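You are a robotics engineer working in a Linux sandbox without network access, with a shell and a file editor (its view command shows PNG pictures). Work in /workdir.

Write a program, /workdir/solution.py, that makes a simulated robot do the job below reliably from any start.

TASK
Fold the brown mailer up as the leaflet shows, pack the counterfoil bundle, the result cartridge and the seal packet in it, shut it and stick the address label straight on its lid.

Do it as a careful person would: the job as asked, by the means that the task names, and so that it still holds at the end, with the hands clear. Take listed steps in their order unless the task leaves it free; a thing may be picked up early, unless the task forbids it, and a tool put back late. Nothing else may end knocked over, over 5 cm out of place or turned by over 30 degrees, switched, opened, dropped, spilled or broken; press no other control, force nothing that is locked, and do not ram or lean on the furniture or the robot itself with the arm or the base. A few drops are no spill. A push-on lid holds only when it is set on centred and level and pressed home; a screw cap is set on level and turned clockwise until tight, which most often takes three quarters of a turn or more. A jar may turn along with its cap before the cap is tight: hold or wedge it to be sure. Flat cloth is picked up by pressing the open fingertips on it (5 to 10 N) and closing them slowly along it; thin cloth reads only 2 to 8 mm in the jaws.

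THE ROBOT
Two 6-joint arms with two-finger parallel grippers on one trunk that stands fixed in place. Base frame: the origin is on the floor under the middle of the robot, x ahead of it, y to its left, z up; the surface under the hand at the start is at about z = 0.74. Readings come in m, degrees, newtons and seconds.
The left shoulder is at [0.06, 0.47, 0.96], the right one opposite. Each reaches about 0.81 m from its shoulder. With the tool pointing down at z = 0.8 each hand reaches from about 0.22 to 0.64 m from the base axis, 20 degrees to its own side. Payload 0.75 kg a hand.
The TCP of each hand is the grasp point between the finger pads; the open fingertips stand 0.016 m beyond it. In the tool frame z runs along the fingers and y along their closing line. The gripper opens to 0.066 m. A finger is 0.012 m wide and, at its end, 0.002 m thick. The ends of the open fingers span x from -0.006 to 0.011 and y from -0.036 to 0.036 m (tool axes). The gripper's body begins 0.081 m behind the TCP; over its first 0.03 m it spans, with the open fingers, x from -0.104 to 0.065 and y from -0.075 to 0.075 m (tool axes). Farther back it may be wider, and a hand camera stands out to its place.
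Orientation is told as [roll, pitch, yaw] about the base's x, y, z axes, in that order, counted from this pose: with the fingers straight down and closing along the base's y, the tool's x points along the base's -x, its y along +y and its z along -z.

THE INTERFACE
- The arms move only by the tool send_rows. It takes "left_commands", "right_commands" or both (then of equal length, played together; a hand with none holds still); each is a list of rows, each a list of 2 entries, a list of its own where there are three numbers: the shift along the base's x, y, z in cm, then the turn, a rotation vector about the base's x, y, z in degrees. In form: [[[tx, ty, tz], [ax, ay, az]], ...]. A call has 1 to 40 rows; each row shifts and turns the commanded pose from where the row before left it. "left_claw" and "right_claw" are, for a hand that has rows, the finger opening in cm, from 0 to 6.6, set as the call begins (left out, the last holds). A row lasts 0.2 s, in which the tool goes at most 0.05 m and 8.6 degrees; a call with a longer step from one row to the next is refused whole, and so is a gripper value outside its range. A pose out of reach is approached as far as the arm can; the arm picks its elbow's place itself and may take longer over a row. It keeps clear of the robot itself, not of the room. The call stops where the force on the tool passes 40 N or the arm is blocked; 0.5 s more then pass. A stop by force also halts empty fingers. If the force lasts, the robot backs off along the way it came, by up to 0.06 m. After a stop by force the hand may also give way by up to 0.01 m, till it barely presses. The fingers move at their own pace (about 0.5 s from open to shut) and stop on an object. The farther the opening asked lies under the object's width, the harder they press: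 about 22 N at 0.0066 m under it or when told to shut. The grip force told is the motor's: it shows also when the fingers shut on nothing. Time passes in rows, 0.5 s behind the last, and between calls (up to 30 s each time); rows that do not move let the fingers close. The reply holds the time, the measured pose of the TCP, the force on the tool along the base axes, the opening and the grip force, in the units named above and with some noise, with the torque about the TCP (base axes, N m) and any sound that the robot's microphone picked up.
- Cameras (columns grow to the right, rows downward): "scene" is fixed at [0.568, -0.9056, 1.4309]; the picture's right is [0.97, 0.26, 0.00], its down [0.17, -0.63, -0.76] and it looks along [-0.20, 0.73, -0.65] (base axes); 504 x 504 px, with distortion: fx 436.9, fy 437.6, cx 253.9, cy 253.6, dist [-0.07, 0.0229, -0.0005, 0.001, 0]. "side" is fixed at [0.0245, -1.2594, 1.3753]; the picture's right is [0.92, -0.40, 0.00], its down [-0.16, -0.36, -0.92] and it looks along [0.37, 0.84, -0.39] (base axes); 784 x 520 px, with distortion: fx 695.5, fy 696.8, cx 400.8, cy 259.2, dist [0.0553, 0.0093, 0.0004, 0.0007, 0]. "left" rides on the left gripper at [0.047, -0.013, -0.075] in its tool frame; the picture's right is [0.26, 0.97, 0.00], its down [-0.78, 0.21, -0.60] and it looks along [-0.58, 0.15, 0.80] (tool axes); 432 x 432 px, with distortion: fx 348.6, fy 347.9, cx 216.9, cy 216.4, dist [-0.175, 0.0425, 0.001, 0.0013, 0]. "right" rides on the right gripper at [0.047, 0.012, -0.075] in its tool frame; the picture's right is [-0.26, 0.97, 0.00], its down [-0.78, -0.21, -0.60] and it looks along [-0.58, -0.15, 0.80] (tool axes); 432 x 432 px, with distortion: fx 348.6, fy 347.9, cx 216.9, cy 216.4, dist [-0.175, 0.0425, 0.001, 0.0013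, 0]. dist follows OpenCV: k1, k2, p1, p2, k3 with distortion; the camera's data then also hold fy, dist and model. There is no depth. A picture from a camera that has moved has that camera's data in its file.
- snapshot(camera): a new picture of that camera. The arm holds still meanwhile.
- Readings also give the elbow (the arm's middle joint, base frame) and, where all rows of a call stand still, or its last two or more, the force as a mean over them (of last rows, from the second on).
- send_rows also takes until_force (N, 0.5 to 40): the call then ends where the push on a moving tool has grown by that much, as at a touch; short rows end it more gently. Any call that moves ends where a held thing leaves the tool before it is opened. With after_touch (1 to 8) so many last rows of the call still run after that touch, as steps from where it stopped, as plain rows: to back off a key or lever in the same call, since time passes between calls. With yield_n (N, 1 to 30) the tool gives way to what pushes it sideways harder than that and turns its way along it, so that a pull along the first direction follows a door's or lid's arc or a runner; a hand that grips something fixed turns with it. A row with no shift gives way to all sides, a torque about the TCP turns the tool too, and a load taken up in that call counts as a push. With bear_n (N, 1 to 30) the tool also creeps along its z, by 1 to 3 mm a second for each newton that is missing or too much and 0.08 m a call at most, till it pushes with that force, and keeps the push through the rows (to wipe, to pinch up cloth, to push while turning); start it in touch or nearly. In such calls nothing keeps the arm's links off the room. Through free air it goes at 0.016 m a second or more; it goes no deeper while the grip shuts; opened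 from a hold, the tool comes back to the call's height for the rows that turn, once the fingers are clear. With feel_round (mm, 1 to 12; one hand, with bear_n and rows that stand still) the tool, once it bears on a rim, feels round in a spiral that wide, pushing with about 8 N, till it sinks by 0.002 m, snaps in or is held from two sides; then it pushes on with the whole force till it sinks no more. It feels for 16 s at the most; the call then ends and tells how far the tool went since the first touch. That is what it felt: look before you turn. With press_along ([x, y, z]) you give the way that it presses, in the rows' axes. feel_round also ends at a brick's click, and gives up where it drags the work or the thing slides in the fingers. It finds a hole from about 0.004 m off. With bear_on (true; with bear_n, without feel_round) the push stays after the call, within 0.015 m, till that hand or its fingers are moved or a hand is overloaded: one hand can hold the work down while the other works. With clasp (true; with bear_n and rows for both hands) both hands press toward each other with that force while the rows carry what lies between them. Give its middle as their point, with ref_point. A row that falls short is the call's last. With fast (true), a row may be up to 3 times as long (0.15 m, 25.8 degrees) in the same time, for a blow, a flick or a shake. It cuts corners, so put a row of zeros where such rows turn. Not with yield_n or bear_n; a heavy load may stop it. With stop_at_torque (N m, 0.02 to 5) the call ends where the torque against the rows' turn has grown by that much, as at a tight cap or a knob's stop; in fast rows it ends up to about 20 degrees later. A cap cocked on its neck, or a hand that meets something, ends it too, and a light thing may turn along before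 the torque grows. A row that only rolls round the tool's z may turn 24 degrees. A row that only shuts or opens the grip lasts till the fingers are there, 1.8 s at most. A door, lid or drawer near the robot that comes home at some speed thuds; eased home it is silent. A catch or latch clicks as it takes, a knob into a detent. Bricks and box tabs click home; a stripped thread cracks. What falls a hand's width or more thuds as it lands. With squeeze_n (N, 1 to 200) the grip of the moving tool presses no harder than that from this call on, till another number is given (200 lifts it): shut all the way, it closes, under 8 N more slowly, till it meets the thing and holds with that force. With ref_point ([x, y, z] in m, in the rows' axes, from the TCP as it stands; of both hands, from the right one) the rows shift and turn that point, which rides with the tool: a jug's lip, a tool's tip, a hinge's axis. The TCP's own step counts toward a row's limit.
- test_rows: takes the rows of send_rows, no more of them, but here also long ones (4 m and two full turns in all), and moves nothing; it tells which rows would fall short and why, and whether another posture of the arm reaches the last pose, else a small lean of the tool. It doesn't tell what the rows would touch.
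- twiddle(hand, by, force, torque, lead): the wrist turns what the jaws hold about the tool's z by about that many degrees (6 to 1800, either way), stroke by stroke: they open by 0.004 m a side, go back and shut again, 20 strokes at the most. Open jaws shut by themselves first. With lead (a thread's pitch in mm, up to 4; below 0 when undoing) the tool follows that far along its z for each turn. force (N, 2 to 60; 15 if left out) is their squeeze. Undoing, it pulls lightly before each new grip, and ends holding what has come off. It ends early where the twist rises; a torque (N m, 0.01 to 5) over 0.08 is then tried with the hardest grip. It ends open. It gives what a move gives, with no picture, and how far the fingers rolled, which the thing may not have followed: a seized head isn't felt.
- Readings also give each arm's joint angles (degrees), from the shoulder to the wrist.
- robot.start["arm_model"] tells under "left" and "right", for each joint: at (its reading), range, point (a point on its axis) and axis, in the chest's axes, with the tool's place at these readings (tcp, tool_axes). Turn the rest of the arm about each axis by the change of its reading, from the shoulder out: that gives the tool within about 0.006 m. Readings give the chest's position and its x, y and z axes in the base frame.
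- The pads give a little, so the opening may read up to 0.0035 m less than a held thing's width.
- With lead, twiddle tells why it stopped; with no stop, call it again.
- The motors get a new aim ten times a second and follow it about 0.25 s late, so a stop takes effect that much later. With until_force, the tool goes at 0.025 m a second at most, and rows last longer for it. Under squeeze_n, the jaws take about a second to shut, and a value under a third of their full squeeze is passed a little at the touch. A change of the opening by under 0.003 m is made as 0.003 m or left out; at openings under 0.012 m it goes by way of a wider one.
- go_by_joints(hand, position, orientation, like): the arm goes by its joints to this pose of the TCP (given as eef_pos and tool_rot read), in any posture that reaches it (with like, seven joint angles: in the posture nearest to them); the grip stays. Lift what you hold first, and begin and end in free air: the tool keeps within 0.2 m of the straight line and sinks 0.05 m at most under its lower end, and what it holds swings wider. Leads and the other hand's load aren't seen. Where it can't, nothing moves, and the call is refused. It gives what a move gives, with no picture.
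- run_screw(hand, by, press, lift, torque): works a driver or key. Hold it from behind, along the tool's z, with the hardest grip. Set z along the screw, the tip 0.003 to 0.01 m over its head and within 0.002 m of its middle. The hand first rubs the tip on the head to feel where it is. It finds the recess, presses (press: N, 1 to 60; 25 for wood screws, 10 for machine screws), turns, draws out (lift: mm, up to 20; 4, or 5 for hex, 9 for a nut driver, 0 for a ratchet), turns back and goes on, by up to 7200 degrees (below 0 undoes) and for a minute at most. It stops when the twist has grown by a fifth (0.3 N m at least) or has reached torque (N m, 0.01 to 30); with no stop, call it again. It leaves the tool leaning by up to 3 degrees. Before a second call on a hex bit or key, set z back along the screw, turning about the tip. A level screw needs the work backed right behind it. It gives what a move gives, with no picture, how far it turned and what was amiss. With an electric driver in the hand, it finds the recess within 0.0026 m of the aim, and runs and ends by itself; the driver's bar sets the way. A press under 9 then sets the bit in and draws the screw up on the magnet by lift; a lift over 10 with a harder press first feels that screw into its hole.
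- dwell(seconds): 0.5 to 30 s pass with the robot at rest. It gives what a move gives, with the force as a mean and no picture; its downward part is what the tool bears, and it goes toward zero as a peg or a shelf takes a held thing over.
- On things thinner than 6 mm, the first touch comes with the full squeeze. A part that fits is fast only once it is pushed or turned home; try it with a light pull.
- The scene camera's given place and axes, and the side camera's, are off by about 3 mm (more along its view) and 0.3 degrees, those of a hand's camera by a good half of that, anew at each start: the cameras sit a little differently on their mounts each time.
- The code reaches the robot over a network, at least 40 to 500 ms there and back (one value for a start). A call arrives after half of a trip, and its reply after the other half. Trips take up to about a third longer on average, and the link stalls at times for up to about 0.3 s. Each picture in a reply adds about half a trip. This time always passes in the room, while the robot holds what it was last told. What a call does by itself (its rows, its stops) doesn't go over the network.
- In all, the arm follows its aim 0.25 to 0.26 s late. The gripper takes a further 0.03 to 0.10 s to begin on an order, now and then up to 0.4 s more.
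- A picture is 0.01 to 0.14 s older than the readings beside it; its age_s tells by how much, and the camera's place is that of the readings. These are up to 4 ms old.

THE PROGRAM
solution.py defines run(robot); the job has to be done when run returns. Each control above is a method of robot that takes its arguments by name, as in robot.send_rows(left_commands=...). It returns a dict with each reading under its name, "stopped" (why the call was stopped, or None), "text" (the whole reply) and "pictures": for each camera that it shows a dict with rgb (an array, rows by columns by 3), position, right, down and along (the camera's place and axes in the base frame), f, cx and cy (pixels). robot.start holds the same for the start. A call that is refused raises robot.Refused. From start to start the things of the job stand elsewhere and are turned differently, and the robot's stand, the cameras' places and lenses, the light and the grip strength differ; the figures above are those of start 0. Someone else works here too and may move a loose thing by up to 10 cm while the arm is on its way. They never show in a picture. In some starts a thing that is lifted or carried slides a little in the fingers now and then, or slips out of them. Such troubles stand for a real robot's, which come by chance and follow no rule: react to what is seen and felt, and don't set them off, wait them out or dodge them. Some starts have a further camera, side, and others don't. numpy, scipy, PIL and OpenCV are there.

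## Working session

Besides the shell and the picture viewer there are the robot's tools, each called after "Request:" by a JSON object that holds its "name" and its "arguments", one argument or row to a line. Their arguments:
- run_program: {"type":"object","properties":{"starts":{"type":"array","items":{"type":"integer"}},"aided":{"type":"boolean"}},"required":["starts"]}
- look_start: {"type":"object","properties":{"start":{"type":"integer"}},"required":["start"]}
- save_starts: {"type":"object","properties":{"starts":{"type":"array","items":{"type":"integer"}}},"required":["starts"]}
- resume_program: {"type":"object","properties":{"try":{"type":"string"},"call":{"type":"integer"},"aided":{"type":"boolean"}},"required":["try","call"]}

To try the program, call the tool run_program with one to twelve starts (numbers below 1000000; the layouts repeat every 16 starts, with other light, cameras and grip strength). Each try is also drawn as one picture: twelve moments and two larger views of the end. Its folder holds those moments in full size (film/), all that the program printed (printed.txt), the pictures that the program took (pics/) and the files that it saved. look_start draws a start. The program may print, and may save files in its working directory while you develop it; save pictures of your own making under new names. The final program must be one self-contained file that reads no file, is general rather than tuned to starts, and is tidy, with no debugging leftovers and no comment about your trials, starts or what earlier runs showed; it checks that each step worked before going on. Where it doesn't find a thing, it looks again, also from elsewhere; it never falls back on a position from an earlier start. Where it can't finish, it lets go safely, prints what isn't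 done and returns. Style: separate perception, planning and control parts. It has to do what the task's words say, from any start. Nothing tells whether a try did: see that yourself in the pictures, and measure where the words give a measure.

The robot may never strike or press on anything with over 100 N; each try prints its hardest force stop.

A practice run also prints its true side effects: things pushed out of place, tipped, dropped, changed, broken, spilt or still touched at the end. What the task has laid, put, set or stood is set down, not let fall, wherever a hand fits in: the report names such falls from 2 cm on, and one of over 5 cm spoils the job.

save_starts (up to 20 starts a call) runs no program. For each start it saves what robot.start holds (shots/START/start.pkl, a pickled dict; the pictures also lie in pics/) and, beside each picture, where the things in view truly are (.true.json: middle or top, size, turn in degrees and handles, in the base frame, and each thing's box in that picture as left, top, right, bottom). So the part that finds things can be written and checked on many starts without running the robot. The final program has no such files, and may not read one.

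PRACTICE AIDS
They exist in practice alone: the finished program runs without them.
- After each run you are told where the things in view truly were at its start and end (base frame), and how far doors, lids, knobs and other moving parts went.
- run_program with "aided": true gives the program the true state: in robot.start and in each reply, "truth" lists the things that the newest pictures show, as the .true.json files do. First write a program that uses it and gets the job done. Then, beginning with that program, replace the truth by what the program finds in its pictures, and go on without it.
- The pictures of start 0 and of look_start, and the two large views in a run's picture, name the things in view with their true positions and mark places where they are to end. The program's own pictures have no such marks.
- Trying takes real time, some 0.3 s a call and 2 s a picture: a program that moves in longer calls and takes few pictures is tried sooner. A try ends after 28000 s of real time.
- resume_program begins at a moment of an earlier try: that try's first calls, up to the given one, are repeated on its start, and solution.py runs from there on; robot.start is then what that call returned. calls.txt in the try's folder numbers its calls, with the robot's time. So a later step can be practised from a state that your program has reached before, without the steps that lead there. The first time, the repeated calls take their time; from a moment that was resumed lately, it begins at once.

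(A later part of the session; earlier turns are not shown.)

Request:
{"name": "run_program", "arguments": {
  "starts": [163,164,165,167,169,171]
}}

```text
start 163: the program ran to its end; ended at 1049 s after 528 calls; force stops 0; side effects: none; picture: runs/103_start163/film.png
truly, at the start (base frame, m): brown mailer middle [0.337, -0.001, 0.741], turned -89.0 degrees; counterfoil bundle middle [0.413, 0.277, 0.748], turned 15.0 degrees; brown mailer inside top [0.341, -0.001, 0.743], turned -89.0 degrees; result cartridge middle [0.472, 0.382, 0.748], turned -10.0 degrees; seal packet middle [0.528, 0.241, 0.748], turned 38.0 degrees; address label middle [0.43, -0.353, 0.815], turned -99.0 degrees; brown mailer right outer wall middle [0.338, -0.122, 0.741], turned to -0.0 degrees (shut 90.0, open 0.0); brown mailer back wall middle [0.421, 0.0, 0.741], turned to -0.0 degrees (shut 90.0, open 0.0); brown mailer right back ear middle [0.42, -0.108, 0.741], turned to 0.0 degrees (shut 90.0, open 0.0); brown mailer front wall middle [0.253, -0.002, 0.741], turned to -0.0 degrees (shut 90.0, open 0.0); brown mailer right wall top middle [0.338, -0.158, 0.741], turned to -0.0 degrees (shut 90.0, open 0.0); brown mailer right front ear middle [0.255, -0.11, 0.741], turned to -0.0 degrees (shut 90.0, open 0.0); brown mailer left inner wall middle [0.334, 0.191, 0.741], turned to -0.0 degrees (shut 90.0, open 0.0); brown mailer left wall top middle [0.335, 0.156, 0.741], turned to -0.0 degrees (shut 90.0, open 0.0); brown mailer right inner wall middle [0.339, -0.193, 0.741], turned to -0.0 degrees (shut 90.0, open 0.0); brown mailer left outer wall middle [0.335, 0.12, 0.741], turned to -0.0 degrees (shut 90.0, open 0.0)
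truly, at the end (base frame, m): brown mailer middle [0.389, 0.01, 0.741], turned -87.0 degrees; counterfoil bundle middle [0.395, 0.009, 0.768], turned -177.0 degrees; brown mailer inside top [0.393, 0.01, 0.743], turned -87.0 degrees; result cartridge middle [0.391, 0.036, 0.751], turned -179.0 degrees; seal packet middle [0.394, -0.017, 0.751], turned -176.0 degrees; address label middle [0.393, -0.012, 0.806], turned -88.0 degrees; label feeder middle [0.475, -0.36, 0.777], turned -99.0 degrees; brown mailer left wall top middle [0.385, 0.095, 0.806], turned to 94.0 degrees (shut 90.0, open 0.0); brown mailer right wall top middle [0.394, -0.075, 0.806], turned to 93.3 degrees (shut 90.0, open 0.0); brown mailer left outer wall middle [0.384, 0.098, 0.774], turned to 89.6 degrees (shut 90.0, open 0.0); brown mailer left front ear middle [0.355, 0.093, 0.773], turned to 89.5 degrees (shut 90.0, open 0.0); brown mailer left inner wall middle [0.385, 0.091, 0.774], turned to 85.3 degrees (shut 90.0, open 0.0); brown mailer left back ear middle [0.413, 0.096, 0.772], turned to 89.5 degrees (shut 90.0, open 0.0); brown mailer left lid wing middle [0.387, 0.083, 0.781], turned to 99.7 degrees (shut 90.0, open 0.0); brown mailer right outer wall middle [0.394, -0.079, 0.774], turned to 89.6 degrees (shut 90.0, open 0.0); brown mailer right front ear middle [0.365, -0.077, 0.773], turned to 89.4 degrees (shut 90.0, open 0.0)
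truly, parts that move: brown mailer right outer wall turns from 90 (shut) to 0 (open) degrees: -0 at the start, -0 to 90.4 on the way, 89.6 at the end; brown mailer back wall turns from 90 (shut) to 0 (open) degrees: -0 at the start, -0 to 91.2 on the way, 91.2 at the end; brown mailer right back ear turns from 90 (shut) to 0 (open) degrees: 0 at the start, 0 to 172 on the way, 89.5 at the end; brown mailer front wall turns from 90 (shut) to 0 (open) degrees: -0 at the start, -0 to 148.6 on the way, 89.2 at the end; brown mailer right wall top turns from 90 (shut) to 0 (open) degrees: -0 at the start, -0.2 to 99.5 on the way, 93.3 at the end; brown mailer right front ear turns from 90 (shut) to 0 (open) degrees: -0 at the start, -34.9 to 172 on the way, 89.4 at the end; brown mailer left inner wall turns from 90 (shut) to 0 (open) degrees: -0 at the start, -0 to 111.2 on the way, 85.3 at the end; brown mailer left wall top turns from 90 (shut) to 0 (open) degrees: -0 at the start, -0.1 to 99.6 on the way, 94 at the end
The mailer is folded, packed, shut and labelled.

start 164: the program ran to its end; ended at 1072 s after 549 calls; force stops 0; side effects: none; picture: runs/103_start164/film.png
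truly, at the start (base frame, m): brown mailer middle [0.381, 0.169, 0.741], turned -94.0 degrees; counterfoil bundle middle [0.297, 0.482, 0.748], turned -121.0 degrees; brown mailer inside top [0.385, 0.169, 0.743], turned -94.0 degrees; result cartridge middle [0.515, 0.362, 0.748], turned -143.0 degrees; seal packet middle [0.553, 0.476, 0.748], turned -101.0 degrees; address label middle [0.508, -0.284, 0.815], turned -94.0 degrees; brown mailer right front ear middle [0.292, 0.067, 0.741], turned to -0.0 degrees (shut 90.0, open 0.0); brown mailer right wall top middle [0.37, 0.012, 0.741], turned to -0.0 degrees (shut 90.0, open 0.0); brown mailer right outer wall middle [0.373, 0.048, 0.741], turned to -0.0 degrees (shut 90.0, open 0.0); brown mailer right inner wall middle [0.368, -0.022, 0.741], turned to -0.0 degrees (shut 90.0, open 0.0); brown mailer front wall middle [0.298, 0.175, 0.741], turned to 0.0 degrees (shut 90.0, open 0.0); brown mailer right back ear middle [0.456, 0.056, 0.741], turned to 0.0 degrees (shut 90.0, open 0.0); brown mailer left inner wall middle [0.395, 0.36, 0.741], turned to -0.0 degrees (shut 90.0, open 0.0); brown mailer left wall top middle [0.393, 0.325, 0.741], turned to -0.0 degrees (shut 90.0, open 0.0); brown mailer left outer wall middle [0.39, 0.29, 0.741], turned to -0.0 degrees (shut 90.0, open 0.0); brown mailer left front ear middle [0.307, 0.282, 0.741], turned to -0.0 degrees (shut 90.0, open 0.0)
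truly, at the end (base frame, m): brown mailer middle [0.39, -0.004, 0.741], turned -86.0 degrees; counterfoil bundle middle [0.396, -0.004, 0.768], turned 3.0 degrees; brown mailer inside top [0.394, -0.004, 0.743], turned -86.0 degrees; result cartridge middle [0.391, 0.022, 0.751], turned -177.0 degrees; seal packet middle [0.393, -0.03, 0.751], turned -177.0 degrees; address label middle [0.397, -0.027, 0.806], turned -87.0 degrees; brown mailer left wall top middle [0.384, 0.081, 0.806], turned to 94.3 degrees (shut 90.0, open 0.0); brown mailer right wall top middle [0.396, -0.089, 0.806], turned to 93.0 degrees (shut 90.0, open 0.0); label feeder middle [0.553, -0.287, 0.777], turned -94.0 degrees; brown mailer left outer wall middle [0.384, 0.084, 0.774], turned to 89.6 degrees (shut 90.0, open 0.0); brown mailer left front ear middle [0.355, 0.079, 0.773], turned to 89.5 degrees (shut 90.0, open 0.0); corner post middle [0.438, -0.464, 0.805], turned -83.0 degrees; brown mailer left inner wall middle [0.384, 0.077, 0.774], turned to 85.0 degrees (shut 90.0, open 0.0); brown mailer left back ear middle [0.412, 0.083, 0.772], turned to 89.5 degrees (shut 90.0, open 0.0); brown mailer left lid wing middle [0.386, 0.069, 0.781], turned to 99.9 degrees (shut 90.0, open 0.0); brown mailer right outer wall middle [0.396, -0.092, 0.774], turned to 89.6 degrees (shut 90.0, open 0.0)
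truly, parts that move: brown mailer right front ear turns from 90 (shut) to 0 (open) degrees: -0 at the start, -39.5 to 172 on the way, 89.4 at the end; brown mailer right wall top turns from 90 (shut) to 0 (open) degrees: -0 at the start, -0.2 to 99.5 on the way, 93 at the end; brown mailer right outer wall turns from 90 (shut) to 0 (open) degrees: -0 at the start, -0 to 90.4 on the way, 89.6 at the end; brown mailer right inner wall turns from 90 (shut) to 0 (open) degrees: -0 at the start, -0 to 111.2 on the way, 86.3 at the end; brown mailer front wall turns from 90 (shut) to 0 (open) degrees: 0 at the start, 0 to 149.7 on the way, 89.2 at the end; brown mailer right back ear turns from 90 (shut) to 0 (open) degrees: 0 at the start, 0 to 172 on the way, 89.5 at the end; brown mailer left inner wall turns from 90 (shut) to 0 (open) degrees: -0 at the start, -0 to 110.7 on the way, 85 at the end; brown mailer left wall top turns from 90 (shut) to 0 (open) degrees: -0 at the start, -0.2 to 99.6 on the way, 94.3 at the end
The mailer is folded, packed, shut and labelled.

start 165: the program ran to its end; ended at 968 s after 508 calls; force stops 0; side effects: none; picture: runs/103_start165/film.png
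truly, at the start (base frame, m): brown mailer middle [0.343, 0.082, 0.741], turned -57.0 degrees; counterfoil bundle middle [0.525, 0.414, 0.748], turned 104.0 degrees; brown mailer inside top [0.346, 0.084, 0.743], turned -57.0 degrees; result cartridge middle [0.375, 0.373, 0.748], turned -33.0 degrees; seal packet middle [0.64, 0.316, 0.748], turned 129.0 degrees; address label middle [0.471, -0.371, 0.815], turned -60.0 degrees; brown mailer right front ear middle [0.331, -0.053, 0.741], turned to -0.0 degrees (shut 90.0, open 0.0); brown mailer right outer wall middle [0.408, -0.02, 0.741], turned to -0.0 degrees (shut 90.0, open 0.0); brown mailer right wall top middle [0.427, -0.05, 0.741], turned to -0.0 degrees (shut 90.0, open 0.0); brown mailer right inner wall middle [0.446, -0.08, 0.741], turned to -0.0 degrees (shut 90.0, open 0.0); brown mailer front wall middle [0.272, 0.036, 0.741], turned to 0.0 degrees (shut 90.0, open 0.0); brown mailer right back ear middle [0.47, 0.036, 0.741], turned to 0.0 degrees (shut 90.0, open 0.0); brown mailer left lid wing middle [0.428, 0.256, 0.741], turned to 0.0 degrees (shut 90.0, open 0.0); brown mailer back wall middle [0.413, 0.127, 0.741], turned to -0.0 degrees (shut 90.0, open 0.0); brown mailer left back ear middle [0.354, 0.217, 0.741], turned to 0.0 degrees (shut 90.0, open 0.0); brown mailer left front ear middle [0.215, 0.128, 0.741], turned to -0.0 degrees (shut 90.0, open 0.0)
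truly, at the end (base frame, m): brown mailer middle [0.383, 0.009, 0.741], turned -91.0 degrees; counterfoil bundle middle [0.389, 0.01, 0.768], turned 179.0 degrees; brown mailer inside top [0.387, 0.009, 0.743], turned -91.0 degrees; result cartridge middle [0.386, 0.038, 0.751], turned 177.0 degrees; seal packet middle [0.386, -0.015, 0.751], turned 178.0 degrees; address label middle [0.388, -0.01, 0.806], turned -93.0 degrees; brown mailer left wall top middle [0.385, 0.094, 0.806], turned to 94.0 degrees (shut 90.0, open 0.0); brown mailer right wall top middle [0.382, -0.076, 0.806], turned to 93.2 degrees (shut 90.0, open 0.0); brown mailer left outer wall middle [0.385, 0.098, 0.774], turned to 89.6 degrees (shut 90.0, open 0.0); brown mailer left front ear middle [0.356, 0.095, 0.773], turned to 89.5 degrees (shut 90.0, open 0.0); label feeder middle [0.51, -0.348, 0.777], turned -60.0 degrees; brown mailer left inner wall middle [0.385, 0.091, 0.774], turned to 85.4 degrees (shut 90.0, open 0.0); brown mailer left back ear middle [0.413, 0.094, 0.772], turned to 89.5 degrees (shut 90.0, open 0.0); brown mailer left lid wing middle [0.386, 0.082, 0.781], turned to 99.2 degrees (shut 90.0, open 0.0); brown mailer right outer wall middle [0.381, -0.079, 0.774], turned to 89.6 degrees (shut 90.0, open 0.0); brown mailer right front ear middle [0.352, -0.075, 0.773], turned to 89.4 degrees (shut 90.0, open 0.0)
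truly, parts that move: brown mailer right front ear turns from 90 (shut) to 0 (open) degrees: -0 at the start, -36.8 to 172 on the way, 89.4 at the end; brown mailer right outer wall turns from 90 (shut) to 0 (open) degrees: -0 at the start, -0 to 90.4 on the way, 89.6 at the end; brown mailer right wall top turns from 90 (shut) to 0 (open) degrees: -0 at the start, -0.2 to 99.5 on the way, 93.2 at the end; brown mailer right inner wall turns from 90 (shut) to 0 (open) degrees: -0 at the start, -0 to 110.8 on the way, 86.2 at the end; brown mailer front wall turns from 90 (shut) to 0 (open) degrees: 0 at the start, 0 to 149.1 on the way, 89.2 at the end; brown mailer right back ear turns from 90 (shut) to 0 (open) degrees: 0 at the start, 0 to 172 on the way, 89.5 at the end; brown mailer left lid wing turns from 90 (shut) to 0 (open) degrees: 0 at the start, 0 to 172 on the way, 99.2 at the end; brown mailer back wall turns from 90 (shut) to 0 (open) degrees: -0 at the start, -0 to 91.2 on the way, 91.2 at the end
The mailer is folded, packed, shut and labelled.

start 167: the program ran to its end; ended at 1165 s after 574 calls; force stops 0; side effects: none; picture: runs/103_start167/film.png
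truly, at the start (base frame, m): brown mailer middle [0.285, -0.081, 0.741], turned -120.0 degrees; counterfoil bundle middle [0.581, 0.312, 0.748], turned -168.0 degrees; brown mailer inside top [0.289, -0.083, 0.743], turned -120.0 degrees; result cartridge middle [0.469, 0.177, 0.748], turned -51.0 degrees; seal packet middle [0.589, 0.18, 0.748], turned 136.0 degrees; address label middle [0.233, -0.364, 0.815], turned -125.0 degrees; label feeder middle [0.271, -0.39, 0.777], turned -125.0 degrees; brown mailer left inner wall middle [0.382, 0.085, 0.741], turned to -0.0 degrees (shut 90.0, open 0.0); brown mailer left wall top middle [0.364, 0.055, 0.741], turned to -0.0 degrees (shut 90.0, open 0.0); printed panel middle [0.363, -0.695, 0.803], turned -98.0 degrees; corner post middle [0.194, -0.585, 0.805], turned -98.0 degrees; window panel middle [0.328, -0.69, 0.803], turned -98.0 degrees; printed panel middle [0.399, -0.7, 0.803], turned -98.0 degrees; window panel middle [0.292, -0.685, 0.803], turned -98.0 degrees; brown mailer left outer wall middle [0.346, 0.024, 0.741], turned to -0.0 degrees (shut 90.0, open 0.0); mailer leaflet middle [0.649, -0.404, 0.873], turned -101.0 degrees
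truly, at the end (base frame, m): brown mailer middle [0.385, 0.003, 0.741], turned -50.0 degrees; counterfoil bundle middle [0.388, 0.007, 0.768], turned -138.0 degrees; brown mailer inside top [0.388, 0.006, 0.743], turned -50.0 degrees; result cartridge middle [0.366, 0.029, 0.751], turned 37.0 degrees; seal packet middle [0.402, -0.017, 0.751], turned -141.0 degrees; address label middle [0.395, -0.016, 0.806], turned -50.0 degrees; brown mailer left wall top middle [0.33, 0.069, 0.806], turned to 94.0 degrees (shut 90.0, open 0.0); brown mailer left back ear middle [0.352, 0.087, 0.772], turned to 89.5 degrees (shut 90.0, open 0.0); brown mailer left outer wall middle [0.328, 0.071, 0.774], turned to 89.6 degrees (shut 90.0, open 0.0); brown mailer left inner wall middle [0.332, 0.066, 0.774], turned to 85.4 degrees (shut 90.0, open 0.0); brown mailer left lid wing middle [0.339, 0.06, 0.781], turned to 100.0 degrees (shut 90.0, open 0.0); brown mailer right wall top middle [0.439, -0.062, 0.806], turned to 91.8 degrees (shut 90.0, open 0.0); brown mailer right front ear middle [0.417, -0.081, 0.773], turned to 89.4 degrees (shut 90.0, open 0.0); brown mailer left front ear middle [0.308, 0.05, 0.773], turned to 89.4 degrees (shut 90.0, open 0.0); label feeder middle [0.271, -0.39, 0.777], turned -125.0 degrees; brown mailer right outer wall middle [0.441, -0.065, 0.774], turned to 89.6 degrees (shut 90.0, open 0.0)
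truly, parts that move: brown mailer left inner wall turns from 90 (shut) to 0 (open) degrees: -0 at the start, -0 to 110.6 on the way, 85.4 at the end; brown mailer left wall top turns from 90 (shut) to 0 (open) degrees: -0 at the start, -0.1 to 99.2 on the way, 94 at the end; brown mailer left outer wall turns from 90 (shut) to 0 (open) degrees: -0 at the start, -0 to 90.4 on the way, 89.6 at the end; brown mailer right back ear turns from 90 (shut) to 0 (open) degrees: 0 at the start, -0.1 to 172 on the way, 89.5 at the end; brown mailer right lid wing turns from 90 (shut) to 0 (open) degrees: 0 at the start, 0 to 172 on the way, 103.2 at the end; brown mailer right outer wall turns from 90 (shut) to 0 (open) degrees: -0 at the start, -0.1 to 90.4 on the way, 89.6 at the end; brown mailer back wall turns from 90 (shut) to 0 (open) degrees: -0 at the start, -0 to 91.2 on the way, 91.2 at the end; brown mailer lid turns from 90 (shut) to 0 (open) degrees: -0 at the start, -0.7 to 91.5 on the way, 91.5 at the end
The mailer is folded, packed, shut and labelled.

start 169: the program ran to its end; ended at 1001 s after 531 calls; force stops 0; side effects: none; picture: runs/103_start169/film.png
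truly, at the start (base frame, m): brown mailer middle [0.349, -0.103, 0.741], turned -60.0 degrees; counterfoil bundle middle [0.337, 0.168, 0.748], turned 15.0 degrees; brown mailer inside top [0.353, -0.101, 0.743], turned -60.0 degrees; result cartridge middle [0.635, 0.259, 0.748], turned 70.0 degrees; seal packet middle [0.549, 0.151, 0.748], turned -122.0 degrees; address label middle [0.555, -0.419, 0.815], turned -100.0 degrees; brown mailer right outer wall middle [0.41, -0.207, 0.741], turned to -0.0 degrees (shut 90.0, open 0.0); brown mailer right wall top middle [0.428, -0.238, 0.741], turned to -0.0 degrees (shut 90.0, open 0.0); brown mailer right inner wall middle [0.446, -0.269, 0.741], turned to -0.0 degrees (shut 90.0, open 0.0); brown mailer right back ear middle [0.475, -0.154, 0.741], turned to 0.0 degrees (shut 90.0, open 0.0); brown mailer right front ear middle [0.332, -0.237, 0.741], turned to -0.0 degrees (shut 90.0, open 0.0); brown mailer back wall middle [0.422, -0.06, 0.741], turned to -0.0 degrees (shut 90.0, open 0.0); brown mailer front wall middle [0.277, -0.145, 0.741], turned to 0.0 degrees (shut 90.0, open 0.0); brown mailer right lid wing middle [0.544, -0.106, 0.741], turned to 0.0 degrees (shut 90.0, open 0.0); brown mailer lid middle [0.493, -0.019, 0.741], turned to -0.0 degrees (shut 90.0, open 0.0); brown mailer left outer wall middle [0.288, 0.002, 0.741], turned to -0.0 degrees (shut 90.0, open 0.0)
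truly, at the end (base frame, m): brown mailer middle [0.392, 0.009, 0.741], turned -92.0 degrees; counterfoil bundle middle [0.397, 0.009, 0.768], turned 178.0 degrees; brown mailer inside top [0.396, 0.009, 0.743], turned -92.0 degrees; result cartridge middle [0.397, 0.038, 0.751], turned 175.0 degrees; seal packet middle [0.393, -0.018, 0.751], turned 178.0 degrees; address label middle [0.397, -0.012, 0.806], turned -93.0 degrees; brown mailer left wall top middle [0.396, 0.094, 0.806], turned to 93.9 degrees (shut 90.0, open 0.0); brown mailer right wall top middle [0.389, -0.076, 0.806], turned to 92.8 degrees (shut 90.0, open 0.0); brown mailer left outer wall middle [0.396, 0.098, 0.774], turned to 89.6 degrees (shut 90.0, open 0.0); brown mailer left front ear middle [0.366, 0.096, 0.773], turned to 89.4 degrees (shut 90.0, open 0.0); brown mailer left inner wall middle [0.395, 0.091, 0.774], turned to 85.5 degrees (shut 90.0, open 0.0); brown mailer left back ear middle [0.424, 0.093, 0.772], turned to 89.5 degrees (shut 90.0, open 0.0); brown mailer left lid wing middle [0.397, 0.082, 0.781], turned to 99.3 degrees (shut 90.0, open 0.0); brown mailer right outer wall middle [0.389, -0.079, 0.774], turned to 89.6 degrees (shut 90.0, open 0.0); brown mailer right front ear middle [0.36, -0.075, 0.773], turned to 89.4 degrees (shut 90.0, open 0.0); brown mailer right inner wall middle [0.389, -0.072, 0.775], turned to 86.5 degrees (shut 90.0, open 0.0)
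truly, parts that move: brown mailer right outer wall turns from 90 (shut) to 0 (open) degrees: -0 at the start, -0 to 90.4 on the way, 89.6 at the end; brown mailer right wall top turns from 90 (shut) to 0 (open) degrees: -0 at the start, -0.1 to 99.4 on the way, 92.8 at the end; brown mailer right inner wall turns from 90 (shut) to 0 (open) degrees: -0 at the start, -0 to 111 on the way, 86.5 at the end; brown mailer right back ear turns from 90 (shut) to 0 (open) degrees: 0 at the start, 0 to 172 on the way, 89.5 at the end; brown mailer right front ear turns from 90 (shut) to 0 (open) degrees: -0 at the start, -27.9 to 172 on the way, 89.4 at the end; brown mailer back wall turns from 90 (shut) to 0 (open) degrees: -0 at the start, -0 to 91.2 on the way, 91.2 at the end; brown mailer front wall turns from 90 (shut) to 0 (open) degrees: 0 at the start, 0 to 147.1 on the way, 89.2 at the end; brown mailer right lid wing turns from 90 (shut) to 0 (open) degrees: 0 at the start, 0 to 172 on the way, 103.2 at the end
The mailer is folded, packed, shut and labelled.

start 171: the program ran to its end; ended at 1069 s after 560 calls; force stops 0; side effects: none; picture: runs/103_start171/film.png
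truly, at the start (base frame, m): brown mailer middle [0.376, -0.014, 0.741], turned -52.0 degrees; counterfoil bundle middle [0.432, 0.277, 0.748], turned -93.0 degrees; brown mailer inside top [0.379, -0.011, 0.743], turned -52.0 degrees; result cartridge middle [0.317, 0.323, 0.748], turned -52.0 degrees; seal packet middle [0.53, 0.314, 0.748], turned 5.0 degrees; address label middle [0.593, -0.252, 0.815], turned -62.0 degrees; brown mailer left lid wing middle [0.445, 0.168, 0.741], turned to 0.0 degrees (shut 90.0, open 0.0); brown mailer front wall middle [0.31, -0.065, 0.741], turned to 0.0 degrees (shut 90.0, open 0.0); brown mailer left back ear middle [0.375, 0.122, 0.741], turned to 0.0 degrees (shut 90.0, open 0.0); brown mailer left front ear middle [0.245, 0.02, 0.741], turned to -0.0 degrees (shut 90.0, open 0.0); brown mailer left outer wall middle [0.302, 0.082, 0.741], turned to -0.0 degrees (shut 90.0, open 0.0); brown mailer left inner wall middle [0.258, 0.138, 0.741], turned to -0.0 degrees (shut 90.0, open 0.0); brown mailer left wall top middle [0.28, 0.11, 0.741], turned to -0.0 degrees (shut 90.0, open 0.0); brown mailer right front ear middle [0.377, -0.149, 0.741], turned to -0.0 degrees (shut 90.0, open 0.0); brown mailer tuck flap middle [0.569, 0.137, 0.741], turned to -0.0 degrees (shut 90.0, open 0.0); brown mailer lid middle [0.507, 0.089, 0.741], turned to -0.0 degrees (shut 90.0, open 0.0)
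truly, at the end (base frame, m): brown mailer middle [0.386, -0.003, 0.741], turned -87.0 degrees; counterfoil bundle middle [0.391, -0.002, 0.768], turned -177.0 degrees; brown mailer inside top [0.39, -0.003, 0.743], turned -87.0 degrees; result cartridge middle [0.388, 0.026, 0.751], turned -1.0 degrees; seal packet middle [0.39, -0.03, 0.751], turned 2.0 degrees; address label middle [0.391, -0.024, 0.806], turned -87.0 degrees; brown mailer left wall top middle [0.382, 0.082, 0.806], turned to 94.7 degrees (shut 90.0, open 0.0); brown mailer left outer wall middle [0.382, 0.085, 0.774], turned to 89.6 degrees (shut 90.0, open 0.0); brown mailer right wall top middle [0.391, -0.088, 0.806], turned to 93.0 degrees (shut 90.0, open 0.0); brown mailer left front ear middle [0.353, 0.08, 0.773], turned to 89.5 degrees (shut 90.0, open 0.0); brown mailer left inner wall middle [0.382, 0.078, 0.774], turned to 84.6 degrees (shut 90.0, open 0.0); brown mailer left back ear middle [0.41, 0.083, 0.772], turned to 89.5 degrees (shut 90.0, open 0.0); brown mailer left lid wing middle [0.384, 0.07, 0.781], turned to 99.5 degrees (shut 90.0, open 0.0); brown mailer right outer wall middle [0.391, -0.092, 0.774], turned to 89.6 degrees (shut 90.0, open 0.0); brown mailer right front ear middle [0.361, -0.09, 0.773], turned to 89.4 degrees (shut 90.0, open 0.0); brown mailer right inner wall middle [0.39, -0.084, 0.775], turned to 86.4 degrees (shut 90.0, open 0.0)
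truly, parts that move: brown mailer left lid wing turns from 90 (shut) to 0 (open) degrees: 0 at the start, 0 to 172 on the way, 99.5 at the end; brown mailer front wall turns from 90 (shut) to 0 (open) degrees: 0 at the start, 0 to 152.9 on the way, 89.2 at the end; brown mailer left back ear turns from 90 (shut) to 0 (open) degrees: 0 at the start, 0 to 172 on the way, 89.5 at the end; brown mailer left front ear turns from 90 (shut) to 0 (open) degrees: -0 at the start, -51.5 to 172 on the way, 89.5 at the end; brown mailer left outer wall turns from 90 (shut) to 0 (open) degrees: -0 at the start, -0 to 90.4 on the way, 89.6 at the end; brown mailer left inner wall turns from 90 (shut) to 0 (open) degrees: -0 at the start, -0 to 109.5 on the way, 84.6 at the end; brown mailer left wall top turns from 90 (shut) to 0 (open) degrees: -0 at the start, -0.1 to 99.6 on the way, 94.7 at the end; brown mailer right front ear turns from 90 (shut) to 0 (open) degrees: -0 at the start, -51.5 to 172 on the way, 89.4 at the end
The mailer is folded, packed, shut and labelled.
```

```bash
cd /workdir; python3 -c "
from PIL import Image, ImageDraw
import glob
ds=sorted(glob.glob('runs/103_*'))
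o=Image.new('RGB',(1296,864))
for i,d in enumerate(ds):
    f=sorted(glob.glob(d+'/pics/*left*.png'))[-1]
    im=Image.open(f).convert('RGB'); ImageDraw.Draw(im).text((5,5),d[9:17],fill='red'); o.paste(im,(i%3*432,i//3*432))
o.save('tmp/ends103.png')"; cmp solution.py runs/103_start171/solution.py && cmp solution.py runs/102_start150/solution.py && echo same; grep -n "^import\|^from\|print(\|open(\|imwrite\|\.save\|truth" solution.py; grep -n -i "trial\|earlier run\|debug\|start [0-9]\|layout" solution.py
```

```text
same
7:import re
8:from collections import namedtuple
9:from contextlib import suppress
10:from copy import copy
11:from itertools import product
13:import cv2
14:import numpy as np
15:from scipy.ndimage import (distance_transform_edt, gaussian_filter, gaussian_filter1d,
17:from scipy.spatial.transform import Rotation
265:def footprint(thing, margin=0):
1016:        return lack(self.aside, pose.outer(rim_of(footprint(thing)))[:, :2], 6) > 0
1022:        others = [pose.outer(footprint(other, 8))
1024:        rims = laid(rim_of(footprint(thing)), spots)
2351:                               *(self.search(thing, views).outer(footprint(thing, 12))
2437:        print('The mailer is folded, packed, shut and labelled.')
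2439:        print(f'Gave up because {trouble}. Not done:', ', '.join(name for _, name in steps))
```

View /workdir/tmp/ends103.png

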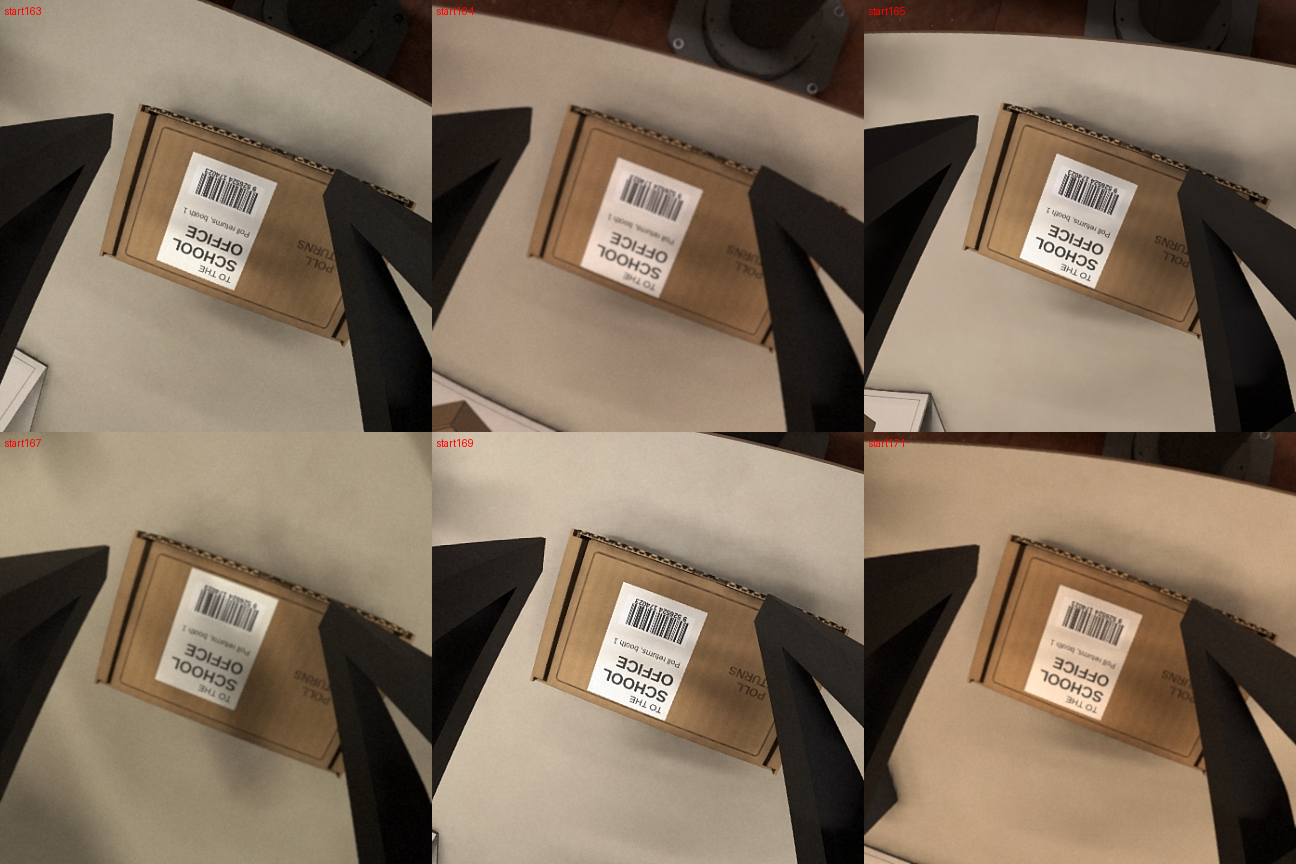

